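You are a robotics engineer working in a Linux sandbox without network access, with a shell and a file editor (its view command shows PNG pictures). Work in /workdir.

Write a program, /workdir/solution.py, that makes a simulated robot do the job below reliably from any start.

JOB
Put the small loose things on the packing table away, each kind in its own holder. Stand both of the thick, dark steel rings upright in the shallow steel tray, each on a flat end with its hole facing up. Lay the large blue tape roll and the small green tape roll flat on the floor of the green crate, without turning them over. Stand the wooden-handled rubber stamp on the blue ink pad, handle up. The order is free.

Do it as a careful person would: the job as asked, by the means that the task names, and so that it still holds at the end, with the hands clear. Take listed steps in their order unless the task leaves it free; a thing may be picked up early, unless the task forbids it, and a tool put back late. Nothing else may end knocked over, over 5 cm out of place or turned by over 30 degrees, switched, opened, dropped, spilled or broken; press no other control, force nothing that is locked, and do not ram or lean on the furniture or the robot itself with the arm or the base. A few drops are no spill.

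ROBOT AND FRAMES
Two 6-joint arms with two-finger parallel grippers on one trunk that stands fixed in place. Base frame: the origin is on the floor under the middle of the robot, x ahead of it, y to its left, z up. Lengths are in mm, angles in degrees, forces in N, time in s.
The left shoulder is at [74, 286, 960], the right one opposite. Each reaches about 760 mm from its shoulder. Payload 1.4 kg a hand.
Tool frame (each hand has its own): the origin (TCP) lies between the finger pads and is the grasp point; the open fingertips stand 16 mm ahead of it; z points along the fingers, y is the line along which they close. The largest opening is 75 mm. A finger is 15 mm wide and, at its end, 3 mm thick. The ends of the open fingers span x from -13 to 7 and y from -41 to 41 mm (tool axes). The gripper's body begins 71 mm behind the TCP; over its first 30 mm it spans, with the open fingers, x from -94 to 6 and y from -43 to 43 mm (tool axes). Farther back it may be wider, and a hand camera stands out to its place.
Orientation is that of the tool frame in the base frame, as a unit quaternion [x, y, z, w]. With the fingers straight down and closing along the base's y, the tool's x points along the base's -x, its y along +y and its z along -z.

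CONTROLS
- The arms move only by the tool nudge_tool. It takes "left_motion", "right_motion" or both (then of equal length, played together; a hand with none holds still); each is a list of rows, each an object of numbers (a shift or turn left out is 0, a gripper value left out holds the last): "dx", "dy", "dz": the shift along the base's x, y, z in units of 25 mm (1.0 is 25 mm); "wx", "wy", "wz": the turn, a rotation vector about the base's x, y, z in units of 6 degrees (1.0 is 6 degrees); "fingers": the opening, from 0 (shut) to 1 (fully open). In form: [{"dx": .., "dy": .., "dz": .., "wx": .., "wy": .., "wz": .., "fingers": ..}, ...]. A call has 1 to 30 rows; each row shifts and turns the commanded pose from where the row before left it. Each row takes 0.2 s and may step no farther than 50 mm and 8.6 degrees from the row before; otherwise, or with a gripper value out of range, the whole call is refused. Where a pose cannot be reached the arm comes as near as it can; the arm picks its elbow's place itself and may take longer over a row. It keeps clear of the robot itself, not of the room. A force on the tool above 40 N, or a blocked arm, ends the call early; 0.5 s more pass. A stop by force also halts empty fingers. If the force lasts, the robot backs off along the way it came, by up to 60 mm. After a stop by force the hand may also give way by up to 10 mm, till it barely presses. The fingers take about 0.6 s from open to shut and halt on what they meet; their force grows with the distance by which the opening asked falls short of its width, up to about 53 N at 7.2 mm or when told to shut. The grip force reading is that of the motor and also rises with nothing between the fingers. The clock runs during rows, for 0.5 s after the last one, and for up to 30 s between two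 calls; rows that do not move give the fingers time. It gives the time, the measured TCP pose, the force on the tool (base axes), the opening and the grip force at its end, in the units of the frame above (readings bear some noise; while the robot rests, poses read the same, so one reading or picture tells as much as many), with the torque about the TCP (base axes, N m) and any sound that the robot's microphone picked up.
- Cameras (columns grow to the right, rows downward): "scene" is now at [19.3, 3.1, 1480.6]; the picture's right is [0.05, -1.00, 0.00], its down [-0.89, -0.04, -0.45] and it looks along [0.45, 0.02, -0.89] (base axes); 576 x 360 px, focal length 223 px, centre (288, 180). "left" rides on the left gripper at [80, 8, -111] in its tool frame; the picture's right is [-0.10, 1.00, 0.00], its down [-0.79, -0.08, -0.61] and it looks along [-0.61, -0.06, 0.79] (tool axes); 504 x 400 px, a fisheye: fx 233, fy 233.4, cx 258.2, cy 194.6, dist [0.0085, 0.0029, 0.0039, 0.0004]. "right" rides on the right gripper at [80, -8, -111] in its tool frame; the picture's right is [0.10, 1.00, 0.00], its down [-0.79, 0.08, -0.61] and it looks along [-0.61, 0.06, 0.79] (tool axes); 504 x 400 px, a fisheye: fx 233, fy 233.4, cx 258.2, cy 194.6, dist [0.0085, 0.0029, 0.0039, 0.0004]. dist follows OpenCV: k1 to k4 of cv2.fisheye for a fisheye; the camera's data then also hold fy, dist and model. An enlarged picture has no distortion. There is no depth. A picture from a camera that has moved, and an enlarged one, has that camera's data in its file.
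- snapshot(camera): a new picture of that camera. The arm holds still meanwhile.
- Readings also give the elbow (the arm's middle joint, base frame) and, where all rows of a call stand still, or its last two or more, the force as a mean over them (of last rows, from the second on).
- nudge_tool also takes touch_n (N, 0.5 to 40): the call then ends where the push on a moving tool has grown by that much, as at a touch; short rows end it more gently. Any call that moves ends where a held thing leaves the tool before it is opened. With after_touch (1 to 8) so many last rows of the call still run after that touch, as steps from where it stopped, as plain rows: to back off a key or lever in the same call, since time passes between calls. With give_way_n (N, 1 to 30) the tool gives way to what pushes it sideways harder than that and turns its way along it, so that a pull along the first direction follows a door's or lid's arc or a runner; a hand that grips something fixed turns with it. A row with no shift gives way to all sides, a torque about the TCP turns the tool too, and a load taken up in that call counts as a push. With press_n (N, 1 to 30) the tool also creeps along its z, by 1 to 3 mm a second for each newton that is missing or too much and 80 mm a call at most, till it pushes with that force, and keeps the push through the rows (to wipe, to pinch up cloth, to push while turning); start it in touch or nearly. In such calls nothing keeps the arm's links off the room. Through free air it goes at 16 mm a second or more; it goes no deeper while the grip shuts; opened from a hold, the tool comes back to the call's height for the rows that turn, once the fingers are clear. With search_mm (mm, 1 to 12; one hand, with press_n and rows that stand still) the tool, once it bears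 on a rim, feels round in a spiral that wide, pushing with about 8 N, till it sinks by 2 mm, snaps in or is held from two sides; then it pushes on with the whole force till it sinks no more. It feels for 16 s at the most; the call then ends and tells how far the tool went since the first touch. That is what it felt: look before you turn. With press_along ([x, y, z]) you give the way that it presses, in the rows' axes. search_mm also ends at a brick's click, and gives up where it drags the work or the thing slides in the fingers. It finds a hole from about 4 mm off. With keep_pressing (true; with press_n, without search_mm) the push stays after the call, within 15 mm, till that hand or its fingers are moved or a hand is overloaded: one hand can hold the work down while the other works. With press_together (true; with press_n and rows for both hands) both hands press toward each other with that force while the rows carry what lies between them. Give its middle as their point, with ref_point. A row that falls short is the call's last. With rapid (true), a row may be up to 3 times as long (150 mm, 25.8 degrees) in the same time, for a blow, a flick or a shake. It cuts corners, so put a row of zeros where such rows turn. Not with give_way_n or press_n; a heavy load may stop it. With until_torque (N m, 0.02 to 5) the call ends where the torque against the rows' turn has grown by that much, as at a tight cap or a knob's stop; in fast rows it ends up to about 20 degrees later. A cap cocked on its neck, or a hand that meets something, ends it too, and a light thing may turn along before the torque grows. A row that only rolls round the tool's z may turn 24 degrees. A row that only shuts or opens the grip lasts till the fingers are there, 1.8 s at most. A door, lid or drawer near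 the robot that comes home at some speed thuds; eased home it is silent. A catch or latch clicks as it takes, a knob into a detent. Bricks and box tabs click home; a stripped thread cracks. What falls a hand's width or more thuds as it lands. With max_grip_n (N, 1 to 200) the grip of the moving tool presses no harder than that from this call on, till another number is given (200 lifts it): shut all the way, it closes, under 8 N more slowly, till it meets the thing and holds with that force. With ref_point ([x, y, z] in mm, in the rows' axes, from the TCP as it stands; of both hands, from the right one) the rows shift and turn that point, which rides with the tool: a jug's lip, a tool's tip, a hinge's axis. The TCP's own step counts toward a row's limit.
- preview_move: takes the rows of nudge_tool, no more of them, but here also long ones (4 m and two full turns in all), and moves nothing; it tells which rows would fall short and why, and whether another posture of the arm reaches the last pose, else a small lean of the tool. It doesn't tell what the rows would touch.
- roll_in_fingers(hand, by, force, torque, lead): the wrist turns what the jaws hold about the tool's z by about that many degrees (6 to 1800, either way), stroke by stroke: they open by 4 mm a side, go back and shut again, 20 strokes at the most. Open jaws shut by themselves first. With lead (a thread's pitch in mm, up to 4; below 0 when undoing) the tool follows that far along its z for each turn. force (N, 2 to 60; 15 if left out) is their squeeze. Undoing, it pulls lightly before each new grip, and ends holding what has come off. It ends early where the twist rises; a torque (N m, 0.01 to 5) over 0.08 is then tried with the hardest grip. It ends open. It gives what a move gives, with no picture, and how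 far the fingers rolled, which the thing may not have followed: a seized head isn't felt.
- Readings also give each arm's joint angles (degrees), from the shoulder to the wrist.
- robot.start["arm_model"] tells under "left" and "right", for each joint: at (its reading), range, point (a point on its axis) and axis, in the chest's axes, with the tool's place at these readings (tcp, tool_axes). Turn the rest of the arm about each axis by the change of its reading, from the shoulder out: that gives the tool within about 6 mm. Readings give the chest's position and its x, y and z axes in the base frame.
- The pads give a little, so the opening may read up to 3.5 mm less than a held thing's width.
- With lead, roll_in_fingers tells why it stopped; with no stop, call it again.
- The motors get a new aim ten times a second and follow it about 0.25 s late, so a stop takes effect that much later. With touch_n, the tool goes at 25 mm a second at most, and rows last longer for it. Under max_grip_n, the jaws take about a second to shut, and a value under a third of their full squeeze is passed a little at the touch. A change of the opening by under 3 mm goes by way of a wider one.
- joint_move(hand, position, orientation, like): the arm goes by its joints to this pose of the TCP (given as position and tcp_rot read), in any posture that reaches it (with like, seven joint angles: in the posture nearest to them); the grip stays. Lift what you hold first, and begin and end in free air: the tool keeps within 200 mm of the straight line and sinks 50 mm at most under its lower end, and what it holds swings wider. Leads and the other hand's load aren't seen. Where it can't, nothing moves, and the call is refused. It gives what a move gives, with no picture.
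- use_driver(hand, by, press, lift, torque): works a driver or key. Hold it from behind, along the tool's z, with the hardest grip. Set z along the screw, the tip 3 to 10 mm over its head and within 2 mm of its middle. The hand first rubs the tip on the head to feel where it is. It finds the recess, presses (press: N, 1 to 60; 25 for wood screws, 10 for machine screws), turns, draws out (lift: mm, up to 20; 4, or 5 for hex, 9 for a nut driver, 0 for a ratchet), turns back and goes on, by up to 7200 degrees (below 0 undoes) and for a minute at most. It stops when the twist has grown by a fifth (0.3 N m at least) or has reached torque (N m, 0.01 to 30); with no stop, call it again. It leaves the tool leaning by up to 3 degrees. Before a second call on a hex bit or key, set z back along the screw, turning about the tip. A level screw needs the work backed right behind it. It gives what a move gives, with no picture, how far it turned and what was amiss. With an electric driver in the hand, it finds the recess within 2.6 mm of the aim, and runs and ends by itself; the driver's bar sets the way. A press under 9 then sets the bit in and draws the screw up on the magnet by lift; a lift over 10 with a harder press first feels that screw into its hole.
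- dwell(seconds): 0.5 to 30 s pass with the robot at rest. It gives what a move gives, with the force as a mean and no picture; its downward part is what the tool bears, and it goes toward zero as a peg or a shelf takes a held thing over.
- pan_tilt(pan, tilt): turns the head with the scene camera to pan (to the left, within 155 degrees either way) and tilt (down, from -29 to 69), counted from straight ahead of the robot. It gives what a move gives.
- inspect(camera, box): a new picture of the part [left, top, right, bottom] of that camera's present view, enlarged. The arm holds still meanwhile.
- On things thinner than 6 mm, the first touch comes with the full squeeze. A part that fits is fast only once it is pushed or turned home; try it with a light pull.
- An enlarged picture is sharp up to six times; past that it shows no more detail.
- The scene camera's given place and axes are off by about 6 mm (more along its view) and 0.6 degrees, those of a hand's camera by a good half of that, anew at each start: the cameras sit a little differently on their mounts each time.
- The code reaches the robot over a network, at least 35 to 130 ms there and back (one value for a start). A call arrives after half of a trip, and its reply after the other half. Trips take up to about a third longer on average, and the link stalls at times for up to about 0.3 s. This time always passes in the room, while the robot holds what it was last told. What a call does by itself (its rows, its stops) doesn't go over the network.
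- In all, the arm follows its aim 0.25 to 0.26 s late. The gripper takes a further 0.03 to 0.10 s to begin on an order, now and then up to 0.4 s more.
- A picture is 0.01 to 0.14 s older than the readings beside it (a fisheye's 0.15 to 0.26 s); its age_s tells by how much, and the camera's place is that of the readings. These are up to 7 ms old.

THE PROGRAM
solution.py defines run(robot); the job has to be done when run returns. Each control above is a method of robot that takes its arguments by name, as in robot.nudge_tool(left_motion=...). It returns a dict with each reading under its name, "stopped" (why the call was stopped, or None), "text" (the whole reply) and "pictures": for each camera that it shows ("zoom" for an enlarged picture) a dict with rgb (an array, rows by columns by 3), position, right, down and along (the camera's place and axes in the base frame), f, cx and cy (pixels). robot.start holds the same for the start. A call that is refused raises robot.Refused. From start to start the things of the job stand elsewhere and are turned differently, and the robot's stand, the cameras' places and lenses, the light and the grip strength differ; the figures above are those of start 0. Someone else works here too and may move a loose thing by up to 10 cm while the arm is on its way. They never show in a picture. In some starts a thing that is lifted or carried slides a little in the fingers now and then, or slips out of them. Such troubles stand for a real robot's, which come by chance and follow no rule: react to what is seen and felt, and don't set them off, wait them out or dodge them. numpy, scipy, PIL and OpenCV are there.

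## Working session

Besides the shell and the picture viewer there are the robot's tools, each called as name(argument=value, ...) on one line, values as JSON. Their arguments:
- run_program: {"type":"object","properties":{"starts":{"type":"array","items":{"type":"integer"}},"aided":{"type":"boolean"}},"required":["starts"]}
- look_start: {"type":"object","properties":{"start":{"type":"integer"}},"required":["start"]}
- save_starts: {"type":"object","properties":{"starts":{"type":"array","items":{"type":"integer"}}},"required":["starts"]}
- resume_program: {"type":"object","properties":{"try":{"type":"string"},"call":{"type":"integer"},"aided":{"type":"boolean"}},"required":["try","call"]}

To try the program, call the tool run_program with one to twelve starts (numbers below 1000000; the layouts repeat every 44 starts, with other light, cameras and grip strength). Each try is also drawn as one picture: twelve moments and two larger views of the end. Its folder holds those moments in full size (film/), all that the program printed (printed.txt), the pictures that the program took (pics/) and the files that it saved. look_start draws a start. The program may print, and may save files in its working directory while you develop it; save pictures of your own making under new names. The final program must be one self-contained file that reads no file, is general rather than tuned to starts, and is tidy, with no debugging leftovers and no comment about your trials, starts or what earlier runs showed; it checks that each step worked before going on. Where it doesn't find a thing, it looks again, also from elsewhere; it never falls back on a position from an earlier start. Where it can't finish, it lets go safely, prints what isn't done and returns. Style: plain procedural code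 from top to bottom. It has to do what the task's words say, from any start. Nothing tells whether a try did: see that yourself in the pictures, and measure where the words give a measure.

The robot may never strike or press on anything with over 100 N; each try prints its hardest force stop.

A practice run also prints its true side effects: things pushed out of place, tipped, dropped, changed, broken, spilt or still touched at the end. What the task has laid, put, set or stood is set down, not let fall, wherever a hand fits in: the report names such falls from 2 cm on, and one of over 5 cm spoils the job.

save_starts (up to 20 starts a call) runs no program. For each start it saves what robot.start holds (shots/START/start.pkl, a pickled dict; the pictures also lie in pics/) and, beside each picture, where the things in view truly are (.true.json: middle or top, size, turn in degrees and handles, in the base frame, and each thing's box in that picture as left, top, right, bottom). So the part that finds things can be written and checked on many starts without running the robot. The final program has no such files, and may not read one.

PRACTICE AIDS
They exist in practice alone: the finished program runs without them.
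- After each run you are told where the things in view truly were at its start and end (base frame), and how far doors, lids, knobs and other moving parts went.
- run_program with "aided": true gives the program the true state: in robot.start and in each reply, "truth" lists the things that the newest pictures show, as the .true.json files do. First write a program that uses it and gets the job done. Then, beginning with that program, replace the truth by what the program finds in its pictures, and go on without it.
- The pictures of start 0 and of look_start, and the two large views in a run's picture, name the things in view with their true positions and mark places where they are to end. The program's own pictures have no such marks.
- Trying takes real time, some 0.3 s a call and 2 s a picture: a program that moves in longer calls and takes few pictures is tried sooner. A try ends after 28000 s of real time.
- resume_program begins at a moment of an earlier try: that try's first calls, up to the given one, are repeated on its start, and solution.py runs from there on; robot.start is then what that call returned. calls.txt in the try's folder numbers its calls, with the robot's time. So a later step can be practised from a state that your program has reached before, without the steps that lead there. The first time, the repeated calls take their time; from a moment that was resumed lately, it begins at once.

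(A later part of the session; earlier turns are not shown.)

```bash
cd /workdir && cat src/c_arm.py && cat src/d_plan.py
```

```text
# ---------------------------------------------------------------- the arms

LOWER = np.array([-148, -88, 14, -88, 2, -118])
UPPER = np.array([173, 118, 155, 88, 178, 118])
FRICTION = np.array([0.2, 0.55, 0.35, 0.4, 0.35, 0.3])
UPPER_ARM, FOREARM, ELBOW_KINK = 264, np.hypot(245, 60), np.arctan2(60, 245)
FINGERS_DOWN = np.diag([-1.0, 1, -1, 1])
WIDE_OPEN = 75


def new_arm(name, side):
    """An arm's errors are six joint offsets, a shift of its base and its camera's seat."""
    mount = shift(80.4, 7.9 * side, -110.5)
    mount[:3, :3] = Rotation.from_matrix(np.transpose(
        [[-0.0975 * side, 0.995, 0], [-0.787, -0.077 * side, -0.612],
         [-0.609, -0.06 * side, 0.791]])).as_matrix()
    return {'name': name, 'side': side, 'base': np.array([60, 300 * side, 960]), 'mount': mount,
            'errors': np.zeros(15), 'doubt': spread(*[2.5] * 6, 8, 8, 6, 3, 3, 3, 0.3, 0.3, 0.3),
            'sag': np.zeros(6), 'held': None, 'hold': None, 'parked': False}


def forward(arm, joints):
    side, q = arm['side'], np.moveaxis(joints, -1, 0)
    return (shift(*arm['base']) @ turn('z', -side * q[0]) @ shift(20) @ turn('y', q[1])
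            @ shift(z=UPPER_ARM) @ turn('y', q[2] - 90) @ shift(245, 0, 60) @ turn('y', q[3] - 90)
            @ shift(z=-74) @ turn('x', side * (q[4] - 90)) @ turn('z', side * q[5])
            @ shift(-44, 0, -166.3) @ FINGERS_DOWN)


def hand_pose(arm, errors=None):
    errors = arm['errors'] if errors is None else errors
    return shift(*errors[6:9]) @ forward(arm, arm['joints'] + errors[:6])


def camera_seat(arm, errors):
    return arm['mount'] @ twist(errors[9:])


def solve(arm, poses):
    """Joint readings that put the hand at the poses, with the spare reach and joint range."""
    side, axes = arm['side'], poses[..., :3, :3]
    wrist = poses[..., :3, 3] - axes @ [44, 0, 166.3] - arm['base'] - arm['errors'][6:9]
    swing = np.arctan2(wrist[..., 1], wrist[..., 0])
    cos, sin = np.cos(swing)[..., None], np.sin(swing)[..., None]
    x, y, z = np.moveaxis(axes * [-1, 1, -1], -2, 0)
    x, y = cos * x + sin * y, cos * y - sin * x
    pitch = np.arctan2(x[..., 2], z[..., 2])
    out = np.hypot(wrist[..., 0], wrist[..., 1]) + 74 * np.sin(pitch) - 20
    up = wrist[..., 2] + 74 * np.cos(pitch)
    length = np.hypot(out, up)
    bend = np.arccos(np.clip((length ** 2 - UPPER_ARM ** 2 - FOREARM ** 2)
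                             / (2 * UPPER_ARM * FOREARM), -1, 1))
    shoulder = np.arctan2(out, up) - np.arctan2(FOREARM * np.sin(bend),
                                                UPPER_ARM + FOREARM * np.cos(bend))
    elbow = bend + ELBOW_KINK
    joints = np.degrees(np.stack(
        [-side * swing, shoulder, elbow, pitch - shoulder - elbow + np.pi,
         np.pi / 2 - side * np.arcsin(np.clip(y[..., 2], -1, 1)),
         side * np.arctan2(y[..., 0], y[..., 1])], -1)) - arm['errors'][:6]
    return joints, UPPER_ARM + FOREARM - length, np.minimum(joints - LOWER, UPPER - joints).min(-1)


def take_readings(cell, reply):
    for arm in cell['arms']:
        arm['joints'] = np.delete(np.array(reply[arm['name'] + '_joint angles'], float), 2)
        arm['opening'] = reply[arm['name'] + '_opening']
        arm['force'] = np.array(reply[arm['name'] + '_contact_force'])  #DBG
    cell['t'] = reply['t']  #DBG


def send(cell, arm, rows):
    """Play the rows; a stop, or the loss of what is held, is a setback."""
    for first in range(0, len(rows), 30):
        reply = cell['robot'].nudge_tool(**{arm['name'] + '_motion': rows[first:first + 30]})
        take_readings(cell, reply)
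        if reply['stopped']:
            arm['aim'] = arm['joints']
            log(cell, 'STOP', reply['stopped'], arm['opening'], hand_pose(arm)[:3, 3])  #DBG
            raise Setback(reply['stopped'])


def follow(cell, arm, path, pace, free=True):
    """Move through the joint readings, aiming a little past each to overcome friction."""
    rows, previous, way = [], arm['joints'], np.zeros(6)
    arm['parked'] = False
    for joints in path:
        way = np.clip((joints - previous) / 0.15, -1, 1)
        aim = np.clip(joints + FRICTION * way - arm['sag'], LOWER + 0.3, UPPER - 0.3)
        fine = forward(arm, np.linspace(arm['aim'], aim, 9))
        steps = np.array([untwist(step) for step in between(fine[:-1], fine[1:])])
        count = int(8 * max(np.linalg.norm(steps[:, :3], axis=1).max() / pace,
                            np.linalg.norm(steps[:, 3:], axis=1).max() / (pace / 4.5))) + 1
        poses = forward(arm, np.linspace(arm['aim'], aim, count + 1))
        for before, after in zip(poses, poses[1:]):
            row = np.r_[(after - before)[:3, 3] / 25, untwist(after @ np.linalg.inv(before))[3:] / 6]
            rows.append(dict(zip(('dx', 'dy', 'dz', 'wx', 'wy', 'wz'), row.tolist())))
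        previous, arm['aim'] = joints, aim
    start = arm['joints']  #DBG
    send(cell, arm, rows + [{}] * 3)
    cell['moves'].append(dict(t=cell['t'], arm=arm['name'], start=start, goal=previous, way=way, aim=arm['aim'], sag=arm['sag'], got=arm['joints'], free=free, held=arm['held'] and arm['held']['kind'], force=arm['force']))  #DBG
    if free:
        arm['sag'] = np.clip(arm['sag'] + 0.5 * abs(way) * (arm['joints'] - previous), -1.2, 2.5)
    if arm['held'] is not None:
        arm['held']['pose'] = hand_pose(arm) @ arm['hold']


def settle(cell, arm, pose, tolerance):
    """Make small moves till the hand is within the tolerance of the pose."""
    for _ in range(4):
        error = untwist(between(hand_pose(arm), pose))
        if np.linalg.norm(error[:3]) < tolerance and np.linalg.norm(error[3:]) < 1.5:
            return
        follow(cell, arm, [solve(arm, pose)[0]], 12)
    log(cell, 'unsettled', untwist(between(hand_pose(arm), pose)))  #DBG


def set_fingers(cell, arm, opening):
    send(cell, arm, [{'fingers': float(np.clip(opening / WIDE_OPEN, 0, 1))}, {}, {}])


def finger_points(opening, side):
    """Corners of one finger, level by level from the tip."""
    levels = ((14, -8, 3), (0, -18, 5), (-12, -26, 8), (-24, -34, 13), (-40, -50, 20),
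              (-56, -94, 26), (-70, -94, 26))
    return np.array([[x, side * (opening / 2 + thickness), z] for z, back, thickness in levels
                     for x in np.linspace(back, 7, 2 + (z < -30) + 2 * (z < -50))])


def hand_balls(arm, opening):
    """The hand with its camera and wrist, as rows of x, y, z and radius in the tool frame."""
    balls = [[*point, 0] for side in (1, -1) for point in finger_points(opening, side)]
    balls += [[*point, 0] for point in grid([-94, -69, -44, -19, 6], [-43, 43], [-72, -92])]
    balls += [[-44, 0, z, 32] for z in range(-105, -240, -22)] + [[-85, 0, -105, 16]]
    balls += [[x, 0, -128, 7] for x in range(-10, 80, 12)] + [[90, 9 * arm['side'], -124, 17]]
    return np.array(balls, float)


def load_balls(arm):
    """The held thing, in the same form."""
    if arm['held'] is None:
        return np.zeros((0, 4))
    half_length, half_width, radius, height = SHAPES[arm['held']['kind']]
    points = apply(arm['hold'], slab(half_length, half_width, radius, 0, min(height, 25)))
    return np.c_[points, np.zeros(len(points))]


# ---------------------------------------------------------------- looking

def picture_pose(picture):
    pose = shift(*picture['position'])
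    pose[:3, :3] = Rotation.from_matrix(
        np.transpose([picture['right'], picture['down'], picture['along']])).as_matrix()
    return pose


def mask_hand(view, arm):
    """Blind the view where the hand itself or the rim of the lens shows."""
    blind, seat = view['blind'], camera_seat(arm, arm['errors'])
    half = arm['opening'] / 2
    parts = [grid([9, -94], [-half - 27, half + 27], [-58, -200])]
    for side in (1, -1):
        outer = finger_points(arm['opening'], side)
        parts.append(np.vstack([outer, outer * [1, 0, 1] + [0, side * half, 2]]))
    for part in parts:
        pairs = np.linspace(part[:, None], part[None], 5).reshape(-1, 3)
        cv2.fillConvexPoly(blind, cv2.convexHull(pixels(view, localise(seat, pairs)).astype(np.int32)), 1)
    rows, columns = np.indices(blind.shape)
    blind[np.hypot(columns - view['centre'][0], rows - view['centre'][1]) > 1.08 * view['focal'][0]] = 1
    blind[int(0.85 * len(blind)):] = 1
    view['blind'] = cv2.dilate(blind, np.ones((9, 9), np.uint8))


def correct_errors(arm, camera_of, run_fit):
    """One Kalman step: carry the arm's doubt to its camera, fit, and carry the result back."""
    camera = camera_of(arm['errors'])
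    slopes = np.transpose([untwist(between(camera, camera_of(arm['errors'] + 0.1 * change))) / 0.1
                           for change in np.eye(15)])
    expected = slopes @ arm['doubt'] @ slopes.T + spread(0.4, 0.4, 0.4, 0.1, 0.1, 0.1)
    change, remaining, things = run_fit(expected)
    gain = arm['doubt'] @ slopes.T @ np.linalg.inv(expected)
    return (arm['errors'] + gain @ change,
            arm['doubt'] - gain @ (expected - remaining) @ gain.T, things)


def find_camera_seat(cell, arm):
    """Raise the open fingers against the wall, and see from them how the camera sits."""
    follow(cell, arm, [np.array([0, -5, 85, 30, 90, 0])], 35)
    set_fingers(cell, arm, WIDE_OPEN)
    picture = cell['robot'].snapshot(camera=arm['name'])['pictures'][arm['name']]
    view = make_view(picture, arm['mount'])
    fingers = [{'kind': 'fingers', 'pose': np.eye(4)}]
    errors, doubt, fitted = correct_errors(
        arm, lambda errors: camera_seat(arm, errors),
        lambda expected: fit(view, expected, fingers, [FIXED], start=rough_aim(view, fingers, [], 5)))
    log(cell, 'seat', arm['name'], errors[9:], fitted[0]['match'])  #DBG
    if fitted[0]['match'] > 0.6:
        arm['errors'], arm['doubt'] = errors, doubt


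def others_than(cell, *things):
    return [other for other in cell['things'] if all(other is not thing for thing in things)]


def is_missing(thing):
    """Whether a thing that should show well in the last picture did not."""
    return thing['share'] > 0.35 and thing['match'] < 0.3


def relocate(cell, view, thing, span):
    others = others_than(cell, thing)
    found = detect(view, thing['kind'], np.r_[thing['pose'][:2, 3], TABLE], (span, span), others)
    log(cell, 'relocate', thing['kind'], thing['pose'][:3, 3], round(thing['share'], 2), round(thing['match'], 2), found and (found['pose'][:3, 3], round(found['match'], 2)))  #DBG
    if found is not None:
        thing.update(found)
    return found is not None


def look(cell, arm, wanted=(), picture=None):
    """Match a hand picture to the map, searching for any wanted thing that has moved."""
    picture = picture or cell['robot'].snapshot(camera=arm['name'])['pictures'][arm['name']]
    moved = min(1, np.linalg.norm(arm['joints'] - arm.get('last_look', arm['joints'])) / 30) + 0.1
    arm['doubt'] = arm['doubt'] + moved * spread(*[0.3] * 6, 1.5, 1.5, 1.5, *[0] * 6)
    arm['last_look'] = arm['joints']

    def camera_of(errors):
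        return hand_pose(arm, errors) @ camera_seat(arm, errors)

    def run_fit(expected):
        span = np.clip(3 * np.sqrt(np.diag(expected)[3:].max()), 2, 9)
        return fit(view, expected, things, [STANDING] * len(things), held,
                   rough_aim(view, things, held, span))

    before = hand_pose(arm)  #DBG
    record(cell, arm, picture)  #DBG
    view = make_view(picture, camera_of(arm['errors']))
    mask_hand(view, arm)
    things, held = others_than(cell, arm['held']), [arm['held']] if arm['held'] else []
    errors, doubt, fitted = correct_errors(arm, camera_of, run_fit)
    for thing, result in zip(things, fitted):
        thing.update(share=result['share'], match=result['match'])
    fitted_view = dict(view, pose=camera_of(errors))
    if any([relocate(cell, fitted_view, thing, 120) for thing in wanted if is_missing(thing)]):
        errors, doubt, fitted = correct_errors(arm, camera_of, run_fit)
    if sum(result['share'] * (result['match'] > GOOD_MATCH) for result in fitted) > 0.3:
        arm['errors'], arm['doubt'] = errors, doubt
        for thing, result in zip(things, fitted):
            if result['match'] > GOOD_MATCH:
                thing.update(result, pose=rest_pose(thing['kind'], result['pose'], things))
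    view['pose'] = camera_of(arm['errors'])
    if arm['held'] is not None:
        arm['held']['pose'] = hand_pose(arm) @ arm['hold']
    log(cell, 'look', len(cell['log']) - 1, arm['name'], hand_pose(arm)[:3, 3], 'corr', untwist(between(before, hand_pose(arm))), ' '.join(f"{t['kind'][:2]}{t['share']:.1f}/{t['match']:.1f}" for t in things if t['share'] > .1))  #DBG
    overlay(cell, view)  #DBG
    return view


def head_view(cell):
    """Two enlarged head pictures, joined into one view of the whole table."""
    robot = cell['robot']
    take_readings(cell, robot.pan_tilt(pan=0, tilt=55))
    lens = robot.start['pictures']['scene']
    focal, x, y = lens['f'], lens['cx'], lens['cy']
    left, right = (robot.inspect(camera='scene', box=[x + focal * edge, y - 0.42 * focal,
                                                      x + focal * (edge + 1.344), y + 0.42 * focal]
                                 )['pictures']['zoom'] for edge in (-0.87, -0.474))
    height, width, _ = left['rgb'].shape
    offset = np.array([[1, 0, left['cx'] - right['cx']], [0, 1, left['cy'] - right['cy']]])
    rgb = cv2.warpAffine(right['rgb'], offset, (int(width + offset[0, 2]), height), flags=cv2.INTER_CUBIC)
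    rgb[:, :width - 4] = left['rgb'][:, :width - 4]
    record(cell, None, dict(left, rgb=rgb))  #DBG
    return make_view(dict(left, rgb=rgb), picture_pose(left) @ cell['head_error'])


def survey(cell):
    """Park the arms and map the table from the head; things hidden from it stay on the map."""
    for arm in cell['arms']:
        park(cell, arm)
    view = head_view(cell)
    if cell['things']:
        change, _, fitted = fit(view, spread(3, 3, 3, 0.3, 0.3, 0.3), cell['things'],
                                [STANDING] * len(cell['things']))
        view['pose'] = view['pose'] @ twist(change)
        for thing, result in zip(cell['things'], fitted):
            thing.update(share=result['share'], match=result['match'])
        cell['things'] = [thing for thing in cell['things'] if not is_missing(thing)]
    known = len(cell['things'])
    for kind in ('crate', 'pad', 'tray', 'blue', 'green', 'stamp', 'bush', 'bush'):
        if len(of_kind(cell, kind)) < (2 if kind == 'bush' else 1):
            found = detect(view, kind, np.array([560, 0, TABLE]), (300, 520), cell['things'])
            cell['things'] += [found] if found else []
    if cell['things'] and not known:
        change, _, fitted = fit(view, spread(6, 6, 8, 0.6, 0.6, 0.6), cell['things'],
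                                [ROUGHLY_PLACED] * len(cell['things']))
        cell['things'], cell['head_error'] = fitted, cell['head_error'] @ twist(change)
        view['pose'] = view['pose'] @ twist(change)  #DBG
    for thing in cell['things']:
        thing['pose'] = rest_pose(thing['kind'], thing['pose'], cell['things'])
    log(cell, 'survey', len(cell['log']) - 1, ' '.join(f"{t['kind'][:2]}{t['pose'][:2, 3]}{t['share']:.1f}/{t['match']:.1f}" for t in cell['things']))  #DBG
    overlay(cell, view)  #DBG


def of_kind(cell, *kinds):
    return [thing for kind in kinds for thing in cell['things'] if thing['kind'] == kind]


# ---------------------------------------------------------------- planning

# The opening for taking each kind of thing, the width it then holds, and the opening to let go.
OPENINGS = {'bush': (75, 48, 64), 'blue': (48, 19, 34), 'green': (75, 62, 74),
            'stamp': (70, 31, 60), 'crate': (52, 18, 44)}
EASY = 14


def clearance(balls, poses, obstacles):
    """For each hand pose, the least gap between the balls and the obstacles, up to 40."""
    points = apply(poses, balls[:, :3])
    radii = np.broadcast_to(balls[:, 3], points.shape[:-1])
    bottoms = points[..., 2] - radii
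    gaps = np.where(balls[:, 2] < -50, np.minimum(bottoms - TABLE, 40), 40)
    for thing in obstacles:
        half_length, _, _, height = SHAPES[thing['kind']]
        near = ((bottoms < thing['pose'][2, 3] + height + 40)
                & (distance(poses, thing['pose']) < half_length + 320)[..., None])
        gaps[near] = np.minimum(gaps[near], surface_gap(thing, points[near]) - radii[near])
    return gaps.min(-1)


def pose_costs(arm, poses, opening, obstacles, blind_cost=0):
    """How awkward each hand pose is; infinite where it is out of reach or would collide."""
    joints, reach, play = solve(arm, poses)
    fits = (reach > 4) & (play > 3)
    joints, reach, play, costs = joints[fits], reach[fits], play[fits], np.full(fits.shape, np.inf)
    gap = clearance(hand_balls(arm, opening), poses[fits], obstacles)
    sight = apply(poses[fits], np.linspace(arm['mount'][:3, 3], [0, 0, 0], 12))
    from_base = np.linalg.norm(sight[:, 0, :2] - arm['base'][:2], axis=1)
    blocked = sum(surface_gap(thing, sight[:, :-2]).min(1) < 2
                  for thing in obstacles if thing['kind'] == 'crate')
    costs[fits] = (np.where((gap > 5) & (from_base > 110), np.maximum(0, 24 - gap) ** 2 / 24, np.inf)
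                   + blind_cost * blocked
                   + np.maximum(0, 24 - reach) ** 2 / 50 + np.maximum(0, 12 - play) ** 2 / 15
                   + 0.01 * abs(joints[:, 5]) + 0.02 * abs(joints[:, 4] - 90))
    return costs


def tilted_hand(tilts, touch):
    """Hand poses, tilted towards +x, that bring the tool point touch to the origin."""
    return turn('y', -np.asarray(tilts)) @ FINGERS_DOWN @ shift(*-np.array(touch))


def grips_for(kind):
    """The ways to hold a thing, as hand poses in its frame, with a cost for each."""
    if kind == 'crate':
        along = [turn('z', side) @ shift(x, 94, 119) for side in (0, 180) for x in range(-105, 106, 21)]
        across = [turn('z', side) @ shift(x, 141, 119) for side in (90, 270) for x in range(-56, 57, 14)]
        hands = turn('z', [0, 180])[:, None] @ tilted_hand(range(0, 51, 10), (-2, 0, 4))
        grips = (np.array(along + across)[:, None, None] @ hands).reshape(-1, 4, 4)
    elif kind == 'stamp':
        hands = tilted_hand(range(10, 66, 5), (-3, 0, -2))
        grips = (shift(z=61.5) @ turn('z', range(0, 180, 15))[:, None] @ hands).reshape(-1, 4, 4)
    else:
        tilts = np.arange(-15, 51, 5)
        heights = 4 + 8 * np.cos(np.radians(tilts)) + 6 * abs(np.sin(np.radians(tilts)))
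        grips = shift(z=heights) @ tilted_hand(tilts, (-2, 0, 8))
        if kind == 'blue':
            grips = np.concatenate([shift(y=47) @ grips, shift(y=-47) @ grips])
    return grips, 0.04 * abs(np.degrees(np.arccos(-grips[:, 2, 2])) - 15)


def symmetries(kind):
    return turn('z', range(0, 360, 10) if kind in RINGS else (0, 180))


def grip_costs(arm, kind, poses, grips, taking, obstacles):
    """Cost and best turn of each grip (rows) on a thing at each of the poses (columns)."""
    turns = symmetries(kind)
    opening, blind_cost = (OPENINGS[kind][0], 20) if taking else (OPENINGS[kind][2], 1)
    costs = np.array([pose_costs(arm, poses[:, None] @ turns @ grip, opening, obstacles, blind_cost)
                      for grip in grips])
    return costs.min(-1), turns[costs.argmin(-1)]


def room_for(kind, poses, obstacles):
    """The level gap between a thing at each of the poses and the nearest obstacle."""
    points = apply(poses, slab(*SHAPES[kind][:3], 0))
    gaps = [footprint_gap(other['kind'], localise(other['pose'], points)).min(-1) for other in obstacles]
    return np.min(gaps + [np.full(len(poses), 99.0)], 0)


def holder_places(kind, holder, obstacles):
    """Free places for a thing on its holder's floor, in the holder's frame, with their costs."""
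    middle, half_length, half_width, height = FLOORS[holder['kind']]
    if kind == 'stamp':
        turns = np.array([0, -8, 8, -16, 16])
        return shift(0, middle, height) @ turn('z', turns), abs(turns) / 4
    x, y = np.array([half_length, half_width]) - SHAPES[kind][0] - 9
    spots = grid(np.linspace(-x, x, 9), np.linspace(-y, y, 5 if y > 22 else 3))
    places = shift(*spots.T, height)
    poses = holder['pose'] @ places
    gaps = np.minimum(floor_gap(holder, poses[:, :3, 3]) - SHAPES[kind][0],
                      room_for(kind, poses, [other for other in obstacles if other is not holder]))
    return places[gaps > 8], np.maximum(0, 20 - gaps[gaps > 8]) ** 2 / 40


def set_down_costs(cell, kind, poses, obstacles):
    """The cost of setting a thing down, by arm, grip and pose."""
    grips, extra = grips_for(kind)
    return np.array([grip_costs(arm, kind, poses, grips, False, obstacles)[0]
                     for arm in cell['arms']]) + extra[:, None]


def pick_up_costs(cell, kind, poses, obstacles, useful):
    """The cost of picking a thing up, by arm, grip and pose; only useful grips are tried."""
    grips = grips_for(kind)[0]
    costs = np.full(useful.shape + (len(poses),), np.inf)
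    for index, arm in enumerate(cell['arms']):
        if useful[index].any():
            costs[index, useful[index]] = grip_costs(arm, kind, poses, grips[useful[index]],
                                                     True, obstacles)[0]
    return costs


def holder_goal(cell, kind, holder, obstacles, later=()):
    """Where a thing may go in its holder, leaving room for those that come later."""
    places, costs = holder_places(kind, holder, obstacles)
    for other in later:
        theirs, their_costs = holder_places(other['kind'], holder, obstacles)
        if len(theirs) and len(places):
            their_costs = their_costs + set_down_costs(
                cell, other['kind'], holder['pose'] @ theirs, obstacles).min((0, 1))
            gaps = distance(places[:, None], theirs) - SHAPES[kind][0] - SHAPES[other['kind']][0]
            crowding = np.where(gaps > 14, np.maximum(0, 34 - gaps) ** 2 / 80, np.inf)
            costs = costs + np.minimum((their_costs + crowding).min(1), 60)
    return {'holder': holder, 'places': places, 'costs': costs}


def goal_poses(goal):
    return goal['places'] if goal['holder'] is None else goal['holder']['pose'] @ goal['places']


def goal_costs(cell, kind, goal, obstacles):
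    """The least cost of reaching the goal, by arm and grip."""
    if not len(goal['places']):
        return np.full((2, len(grips_for(kind)[0])), np.inf)
    return (set_down_costs(cell, kind, goal_poses(goal), obstacles) + goal['costs']).min(-1)


def on_table(cell, points, margin):
    """Whether points lie over the part of the table on which things were first seen."""
    inside = [cv2.pointPolygonTest(cell['table'], (float(x), float(y)), True)
              for x, y, _ in points.reshape(-1, 3)]
    return np.reshape(inside, points.shape[:-1]) > margin


def table_goal(cell, thing, obstacles, onward=None):
    """Free places on the table; with onward costs, those from which the thing can go on."""
    kind = thing['kind']
    places = shift(*grid(np.arange(240, 700, 30), np.arange(-480, 481, 30)).T, TABLE)
    if kind == 'stamp':
        places = (places[::2, None] @ turn('z', (0, 60, 120))).reshape(-1, 4, 4)
    room = room_for(kind, places, obstacles)
    free = (room > 20) & on_table(cell, places[:, :3, 3], min(SHAPES[kind][0], 35) - 12)
    places, costs = places[free], np.maximum(0, 45 - room[free]) / 8
    costs = costs + distance(places, thing['pose']) / 100
    if onward is not None and len(places):
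        costs += (pick_up_costs(cell, kind, places, obstacles, np.isfinite(onward))
                  + onward[..., None]).min((0, 1))
    best = np.argsort(costs)[:min(40, np.isfinite(costs).sum())]
    return {'holder': None, 'places': places[best], 'costs': costs[best]}


def choose_grip(cell, thing, onward, obstacles):
    """The cheapest arm and grip, given what each costs further on."""
    kind = thing['kind']
    costs = onward + pick_up_costs(cell, kind, thing['pose'][None], obstacles, np.isfinite(onward))[..., 0]
    side, index = np.unravel_index(costs.argmin(), costs.shape)
    arm, grip = cell['arms'][side], grips_for(kind)[0][index]
    turned = grip_costs(arm, kind, thing['pose'][None], [grip], True, obstacles)[1][0, 0]
    return costs.min(), arm, turned @ grip


def crate_way(start, end):
    """The crate's poses on a straight slide."""
    change = untwist(between(start, end))
    count = int(np.linalg.norm(change[:3]) / 20) + 2
    return np.array([start @ twist(share * change) for share in np.linspace(0, 1, count)])


def choose_crate_grip(cell, way, obstacles):
    """The cheapest arm and grip on the crate's rim for sliding it along a way."""
    grips, extra = grips_for('crate')
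    costs = np.array([np.max([pose_costs(arm, pose @ grips, OPENINGS['crate'][0],
                                         obstacles + [{'kind': 'crate', 'pose': pose}])
                              for pose in way[[0, len(way) // 2, -1]]], 0) for arm in cell['arms']])
    pull = unit(localise(way[0], way[-1][:3, 3]))
    costs += extra + abs(np.cross(grips[:, :3, 3], pull)[:, 2]) / 30
    side, index = np.unravel_index(costs.argmin(), costs.shape)
    return costs.min(), cell['arms'][side], grips[index]


def packing_cost(cell, tapes, crate, obstacles):
    goal = holder_goal(cell, tapes[0]['kind'], crate, obstacles + [crate], tapes[1:])
    return goal_costs(cell, tapes[0]['kind'], goal, obstacles + [crate]).min() / len(tapes)


def choose_station(cell, tapes, crate):
    """Where the crate should stand, so that a hand can lay the tapes on its floor."""
    inside = contents(cell, crate)
    obstacles = others_than(cell, crate, *tapes, *inside)
    best, best_cost = crate['pose'], packing_cost(cell, tapes, crate, obstacles + inside)
    log(cell, 'station in place', best_cost)  #DBG
    towards = [np.arctan2(*(arm['base'] - crate['pose'][:3, 3])[1::-1]) for arm in cell['arms']]
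    for length in range(30, 271, 30):
        slide_cost = 3 + length / 60
        if best_cost < max(slide_cost + 4, 9):
            break
        for angle in np.unique(np.round(np.add.outer(towards, (-0.45, 0, 0.45)) % (2 * np.pi), 2)):
            move = shift(length * np.cos(angle), length * np.sin(angle))
            way = crate_way(crate['pose'], move @ crate['pose'])
            if (any(room_for(other['kind'], other['pose'][None], [dict(crate, pose=pose)]) < min(
                    12, room_for(other['kind'], other['pose'][None], [crate]) - 1)
                    for other in obstacles for pose in way)
                    or not on_table(cell, apply(way[-1], slab(142, 95, 14, 0)), -45).all()):
                continue
            moved = [dict(thing, pose=move @ thing['pose']) for thing in inside]
            cost = slide_cost + packing_cost(cell, tapes, dict(crate, pose=way[-1]), obstacles + moved)
            if cost < best_cost:
                cost += max(0, choose_crate_grip(cell, way, obstacles)[0] - 6)
            if cost < best_cost:
                best, best_cost = way[-1], cost
    log(cell, 'station', (best - crate['pose'])[:2, 3], best_cost)  #DBG
    return best


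def raised(arm, pose, heights):
    """Joint readings above a pose, with the hand tilted outward where the reach needs it."""
    _, reach, play = solve(arm, pose)
    sideways = unit(np.cross(pose[:3, 3] - arm['base'], [0, 0, 1]))
    tilts = spin(np.multiply.outer(np.arange(0, 60, 1.5), sideways))
    poses = (shift(*pose[:3, 3]) @ shift(z=np.asarray(heights, float)))[:, None] @ tilts
    joints, reaches, plays = solve(arm, poses @ shift(*-pose[:3, 3]) @ pose)
    shortfall = np.maximum(0, np.clip(reach, 1, 6) - reaches) + np.maximum(0, np.clip(play, 1, 3) - plays)
    return joints[np.arange(len(joints)), (shortfall > 0.01).choose([0, 1 + shortfall]).argmin(1)]


def steps_between(start, end):
    return np.linspace(start, end, int(abs(end - start) / 20) + 2)


def route(cell, arm, pose, height):
    """A path up, across at the lowest safe level, and down to the height above the pose."""
    here = hand_pose(arm)
    balls = np.vstack([hand_balls(arm, max(arm['opening'], 40)), load_balls(arm)])
    obstacles = others_than(cell, arm['held'])
    for level in np.arange(TABLE + 80, TABLE + 400, 20):
        up = raised(arm, here, steps_between(0, max(0, level - here[2, 3])))[1:]
        down = raised(arm, pose, steps_between(max(height, level - pose[2, 3]), height))
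        across = shift(*arm['errors'][6:9]) @ forward(arm, np.linspace(up[-1], down[0], 40) + arm['errors'][:6])
        lowest = (apply(across, balls[:, :3])[..., 2] - balls[:, 3])[:, balls[:, 2] > -50].min()
        if clearance(balls, across, obstacles).min() > 24 and lowest > TABLE + 42:
            break
    path = [arm['joints']]
    for joints in np.vstack([up, down]):
        if abs(joints - path[-1]).max() > 0.2:
            path.append(joints)
    return path[1:]
```

```bash
cd /workdir && cat src/e_job.py; cat build.py; cat ed.py
```

```text
# ---------------------------------------------------------------- picking and placing

def park(cell, arm):
    """Take the arm to its own side, out of the head's view and the other arm's way."""
    if not arm['parked']:
        pose = shift(180, 600 * arm['side'], 1000) @ turn('z', 68 * arm['side'])
        follow(cell, arm, route(cell, arm, pose @ tilted_hand(10, (0, 0, 0)), 0), 35)
        arm['parked'] = True


def travel(cell, arm, pose, height):
    for other in cell['arms']:
        if other is not arm:
            park(cell, other)
    follow(cell, arm, route(cell, arm, pose, height), 25 if arm['held'] else 32)


def rise(cell, arm, height):
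    follow(cell, arm, raised(arm, hand_pose(arm), steps_between(0, height)[1:]), 14)


def descend(cell, arm, pose, height, free=True):
    """Line up over the pose at the present height, and go straight down to the given one."""
    heights = steps_between(hand_pose(arm)[2, 3] - pose[2, 3], height)
    follow(cell, arm, raised(arm, pose, heights), 12 if height > 0 else 7, free)


def hover_pose(arm, pose, height):
    joints = raised(arm, pose, [height])[0]
    return shift(*arm['errors'][6:9]) @ forward(arm, joints + arm['errors'][:6])


def check_in_place(cell, arm, thing):
    """Look at a thing; it is a setback if it is not where the plan has it."""
    planned = thing['pose']
    look(cell, arm, [thing])
    if is_missing(thing):
        raise Setback('the %s is not to be seen' % NAMES[thing['kind']])
    if distance(planned, thing['pose']) > 18:
        raise Moved('the %s has been moved' % NAMES[thing['kind']])


def grasp(cell, arm, thing, grip):
    """Close the fingers on a thing, looking again on the way down."""
    opening, width, _ = OPENINGS[thing['kind']]
    log(cell, 'GRASP', thing['kind'], arm['name'], (thing['pose'] @ grip)[:3, 3], solve(arm, thing['pose'] @ grip))  #DBG
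    if abs(arm['opening'] - opening) > 3:
        set_fingers(cell, arm, opening)
    travel(cell, arm, thing['pose'] @ grip, 85)
    check_in_place(cell, arm, thing)
    low = {'bush': 36, 'blue': 32, 'green': 26}.get(thing['kind'], 42)
    descend(cell, arm, thing['pose'] @ grip, low)
    check_in_place(cell, arm, thing)
    settle(cell, arm, hover_pose(arm, thing['pose'] @ grip, low), 1.8)
    descend(cell, arm, thing['pose'] @ grip, 0, free=False)
    log(cell, 'down', untwist(between(thing['pose'] @ grip, hand_pose(arm))), arm['force'])  #DBG
    check_in_place(cell, arm, thing)
    error = hand_pose(arm)[:3, 3] - (thing['pose'] @ grip)[:3, 3]
    log(cell, 'error', error)  #DBG
    if error[2] > 9:
        raise Moved('the fingers did not get round the %s' % NAMES[thing['kind']])
    settle(cell, arm, thing['pose'] @ grip, 3)
    set_fingers(cell, arm, 0)
    log(cell, 'width', arm['opening'])  #DBG
    if not width - 7 < arm['opening'] < width + 6:
        set_fingers(cell, arm, opening)
        raise Moved('the fingers did not close on the %s' % NAMES[thing['kind']])


def pick_up(cell, arm, thing, grip):
    grasp(cell, arm, thing, grip)
    hold = between(hand_pose(arm), thing['pose'])
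    hold[1, 3] = np.linalg.inv(grip)[1, 3]
    arm['held'], arm['hold'] = thing, hold
    rise(cell, arm, 50)


def check_hold(cell, arm, wanted=()):
    """Look at the held thing and at what lies below, and note how it sits in the fingers."""
    thing = arm['held']
    view = look(cell, arm, wanted)
    if arm['opening'] < OPENINGS[thing['kind']][1] - 10:
        raise Setback('the %s has slipped out' % NAMES[thing['kind']])
    fitted, = fit(view, FIXED, [thing], [FREE], others_than(cell, thing))[2]
    log(cell, 'hold', arm['opening'], round(fitted['share'], 2), round(fitted['match'], 2), untwist(between(thing['pose'], fitted['pose'])), 'lean', round(lean(fitted['pose']), 1))  #DBG
    if fitted['match'] > 0.6 and fitted['share'] > 0.3:
        thing['pose'] = fitted['pose']
        arm['hold'] = between(hand_pose(arm), fitted['pose'])


def choose_place(cell, arm, goal):
    """The best of the goal's places for the held thing as it sits in the fingers."""
    thing = arm['held']
    costs, turns = grip_costs(arm, thing['kind'], goal_poses(goal), [np.linalg.inv(arm['hold'])],
                              False, others_than(cell, thing))
    best = (costs[0] + goal['costs']).argmin()
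    log(cell, 'place', goal['places'][best][:3, 3], costs[0, best], goal['costs'][best])  #DBG
    if np.isinf(costs[0, best]):
        raise Setback('no way to set the %s down there' % NAMES[thing['kind']])
    return dict(goal, places=goal['places'][best] @ turns[0, best])


def set_down(cell, arm, goal):
    """Carry the held thing to the goal, press it lightly onto the floor there, and let go."""
    thing, holder = arm['held'], goal['holder']
    wanted = [holder] if holder else []
    place = choose_place(cell, arm, goal)
    grip = np.linalg.inv(arm['hold'])
    heights = (150, 30) if holder and holder['kind'] == 'crate' else (60, 25)
    travel(cell, arm, goal_poses(place) @ grip, heights[0])
    check_hold(cell, arm, wanted)
    settle(cell, arm, hover_pose(arm, goal_poses(place) @ grip, heights[0]), 3)
    descend(cell, arm, goal_poses(place) @ grip, heights[1])
    check_hold(cell, arm, wanted)
    target = goal_poses(place) @ grip
    target = shift(*(goal_poses(place) - target @ arm['hold'])[:3, 3]) @ target
    settle(cell, arm, hover_pose(arm, target, heights[1]), 2.5)
    descend(cell, arm, target, -5, free=False)
    log(cell, 'pressed', (hand_pose(arm) - target)[:3, 3], arm['force'], solve(arm, target))  #DBG
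    if hand_pose(arm)[2, 3] > target[2, 3] + 12:
        raise Setback('the %s did not get down' % NAMES[thing['kind']])
    let_go(cell, arm)
    rise(cell, arm, 70)
    look(cell, arm, [thing])
    log(cell, 'set', thing['kind'], between(goal_poses(place), thing['pose'])[:3, 3], thing['share'], thing['match'])  #DBG


def let_go(cell, arm):
    thing, arm['held'] = arm['held'], None
    thing['pose'] = rest_pose(thing['kind'], thing['pose'], cell['things'])
    set_fingers(cell, arm, OPENINGS[thing['kind']][2])
    arm['sag'] = np.zeros(6)


def carry(cell, thing, goal, onward):
    cost, arm, grip = choose_grip(cell, thing, onward, others_than(cell, thing))
    log(cell, 'CARRY', thing['kind'], goal['holder'] and goal['holder']['kind'], cost)  #DBG
    if np.isinf(cost):
        raise Setback('no way to move the %s' % NAMES[thing['kind']])
    pick_up(cell, arm, thing, grip)
    set_down(cell, arm, goal)


def needs_staging(cell, thing, onward, obstacles):
    """Whether a thing has to be moved on the table before it can go to its holder."""
    cost = choose_grip(cell, thing, onward, obstacles)[0]
    return cost > onward.min() + EASY or room_for(thing['kind'], thing['pose'][None], obstacles[-1:]) < -99


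def stage(cell, thing, onward, obstacles):
    goal = table_goal(cell, thing, obstacles, onward)
    carry(cell, thing, goal, goal_costs(cell, thing['kind'], goal, others_than(cell, thing)))


def put_away(cell, thing, holder, later):
    obstacles = others_than(cell, thing)
    goal = holder_goal(cell, thing['kind'], holder, obstacles, later)
    onward = goal_costs(cell, thing['kind'], goal, obstacles)
    if np.isinf(onward.min()):
        raise Setback('no place for the %s is in reach' % NAMES[thing['kind']])
    if choose_grip(cell, thing, onward, obstacles)[0] > onward.min() + EASY + 10 * thing.get('staged', 0):
        thing['staged'] = thing.get('staged', 0) + 1
        stage(cell, thing, onward, obstacles)
    else:
        carry(cell, thing, goal, onward)


def slide_crate(cell, crate, end):
    """Take the crate by its rim and slide it over the table."""
    inside = contents(cell, crate)
    cost, arm, grip = choose_crate_grip(cell, crate_way(crate['pose'], end),
                                        others_than(cell, crate, *inside))
    log(cell, 'SLIDE', crate['pose'][:2, 3], heading(crate['pose']), end[:2, 3], cost, grip[:3, 3])  #DBG
    if np.isinf(cost):
        raise Setback('no way to slide the crate')
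    grasp(cell, arm, crate, grip)
    grip, start = between(crate['pose'], hand_pose(arm)), crate['pose']
    try:
        follow(cell, arm, solve(arm, crate_way(start, end)[1:] @ grip)[0], 10, free=False)
    finally:
        crate['pose'] = rest_pose('crate', hand_pose(arm) @ np.linalg.inv(grip), [])
        for thing in inside:
            thing['pose'] = crate['pose'] @ between(start, thing['pose'])
        log(cell, 'slid', arm['opening'], untwist(between(end @ grip, hand_pose(arm))), arm['force'])  #DBG
        set_fingers(cell, arm, OPENINGS['crate'][2])
    rise(cell, arm, 85)
    look(cell, arm, [crate])
    log(cell, 'crate', untwist(between(end, crate['pose'])))  #DBG


# ---------------------------------------------------------------- the job

def contents(cell, holder):
    return [thing for thing in of_kind(cell, *HOLDERS) if floor_gap(holder, thing['pose'][:3, 3]) > 0]


def is_put_away(cell, thing):
    kind = thing['kind']
    points = apply(thing['pose'], slab(*SHAPES[kind][:3], 0))
    return any(floor_gap(holder, points).min() > -5 for holder in of_kind(cell, HOLDERS[kind]))


def still_out(cell, *kinds):
    return [thing for thing in of_kind(cell, *kinds) if not is_put_away(cell, thing)]


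def crate_is_home(cell):
    return all(distance(crate['pose'], cell['home']) < 22 and abs(
        (heading(crate['pose']) - heading(cell['home']) + 90) % 180 - 90) < 12
               for crate in of_kind(cell, 'crate'))


def bring_crate_near(cell, tapes, crate):
    """Do the next step towards having the crate within reach; False when none is left."""
    if cell['station'] is None:
        cell['station'] = choose_station(cell, tapes, crate)
    if distance(crate['pose'], cell['station']) < 15:
        return False
    way = [dict(crate, pose=pose) for pose in crate_way(crate['pose'], cell['station'])]
    for index, tape in enumerate(tapes):
        obstacles = others_than(cell, crate, tape) + way[-1:]
        onward = goal_costs(cell, tape['kind'], holder_goal(cell, tape['kind'], way[-1], obstacles,
                                                            tapes[:index] + tapes[index + 1:]), obstacles)
        awkward = choose_grip(cell, tape, onward, obstacles)[0] > onward.min() + EASY
        if room_for(tape['kind'], tape['pose'][None], way) < 12 or (awkward and not tape.get('staged')):
            tape['staged'] = 1
            stage(cell, tape, onward, obstacles + way[:-1:3])
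            return True
    end, cell['station'] = cell['station'], None
    slide_crate(cell, crate, end)
    return True


def next_step(cell):
    """Do the next piece of the job; False when there is nothing more that can be done."""
    for kinds in (('stamp',), ('bush',), ('blue', 'green')):
        things = [thing for thing in still_out(cell, *kinds) if cell['tries'][thing['kind']] > 0]
        for holder in of_kind(cell, HOLDERS[kinds[0]]) if things else []:
            cell['tries'][things[0]['kind']] -= 1
            if holder['kind'] != 'crate' or not bring_crate_near(cell, things, holder):
                put_away(cell, things[0], holder, things[1:])
            return True
    if not crate_is_home(cell) and cell['tries']['crate'] > 0:
        cell['tries']['crate'] -= 1
        crate, = of_kind(cell, 'crate')
        flip = 180 * round((heading(crate['pose']) - heading(cell['home'])) / 180)
        slide_crate(cell, crate, cell['home'] @ turn('z', flip))
        return True
    return False


def recover(cell):
    """After a setback, put down whatever is still held and lift the hands clear."""
    for arm in cell['arms']:
        thing = arm['held']
        if thing is not None and arm['opening'] < OPENINGS[thing['kind']][1] - 10:
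            let_go(cell, arm)
        elif thing is not None:
            set_down(cell, arm, table_goal(cell, thing, others_than(cell, thing)))
        if not arm['parked']:
            rise(cell, arm, 40)


def run(robot):
    cell = {'robot': robot, 'arms': [new_arm('left', 1), new_arm('right', -1)], 'things': [],
            'head_error': np.eye(4), 'station': None,
            'tries': {'stamp': 6, 'bush': 10, 'blue': 10, 'green': 8, 'crate': 4}}
    cell['log'], cell['moves'] = [], []  #DBG
    try: job(cell)  #DBG
    finally: pickle.dump(cell['log'], open('log.pkl', 'wb')); pickle.dump(cell['moves'], open('moves.pkl', 'wb'))  #DBG
def job(cell):  #DBG
    robot = cell['robot']  #DBG
    take_readings(cell, robot.start)
    for arm in cell['arms']:
        arm['aim'] = arm['joints']
    for arm in sorted(cell['arms'], key=lambda arm: arm['joints'][0]):
        find_camera_seat(cell, arm)
        park(cell, arm)
    survey(cell)
    corners = [apply(thing['pose'], slab(*SHAPES[thing['kind']][:3], 0)) for thing in cell['things']]
    cell['table'] = cv2.convexHull(np.vstack(corners)[:, :2].astype(np.float32))
    cell['home'] = of_kind(cell, 'crate')[0]['pose']
    for _ in range(3):
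        working = True
        while working:
            try:
                working = next_step(cell)
            except Moved as setback:
                print('Setback:', setback)
                recover(cell)
            except Setback as setback:
                print('Setback:', setback)
                recover(cell)
                survey(cell)
        survey(cell)
        if not still_out(cell, *HOLDERS):
            break
    print('Still out:', [thing['kind'] for thing in still_out(cell, *HOLDERS)], len(cell['things']))


class Moved(Setback):
    """The thing is somewhere else than was planned for."""


def log(cell, *words):  #DBG
    open('trace.txt', 'a').write(' '.join(str(round(w, 2) if isinstance(w, float) else w) for w in (cell.get('t', 0), *words)) + '\n')  #DBG
def record(cell, arm, picture):  #DBG
    import copy  #DBG
    cell['log'].append(copy.deepcopy(dict(arm=arm, picture=picture, things=cell['things'], head_error=cell['head_error'])))  #DBG
def overlay(cell, view):  #DBG
    import copy  #DBG
    cell['log'][-1].update(copy.deepcopy(dict(after=cell['things'], pose=view['pose'], blind=view['blind'])))  #DBG
import glob,sys,re
s=''.join(open(f).read() for f in sorted(glob.glob('/workdir/src/?_*.py')))
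if 'final' in sys.argv: s=''.join(l for l in s.splitlines(True) if '#DBG' not in l).rstrip()+'\n'
open('/workdir/solution.py','w').write(s);print(len(s.splitlines()),'lines')
def sub(f,a,b,n=1):
    f='/workdir/src/'+f;s=open(f).read();assert a in s,(f,a);open(f,'w').write(s.replace(a,b) if n==0 else s.replace(a,b,n))
```

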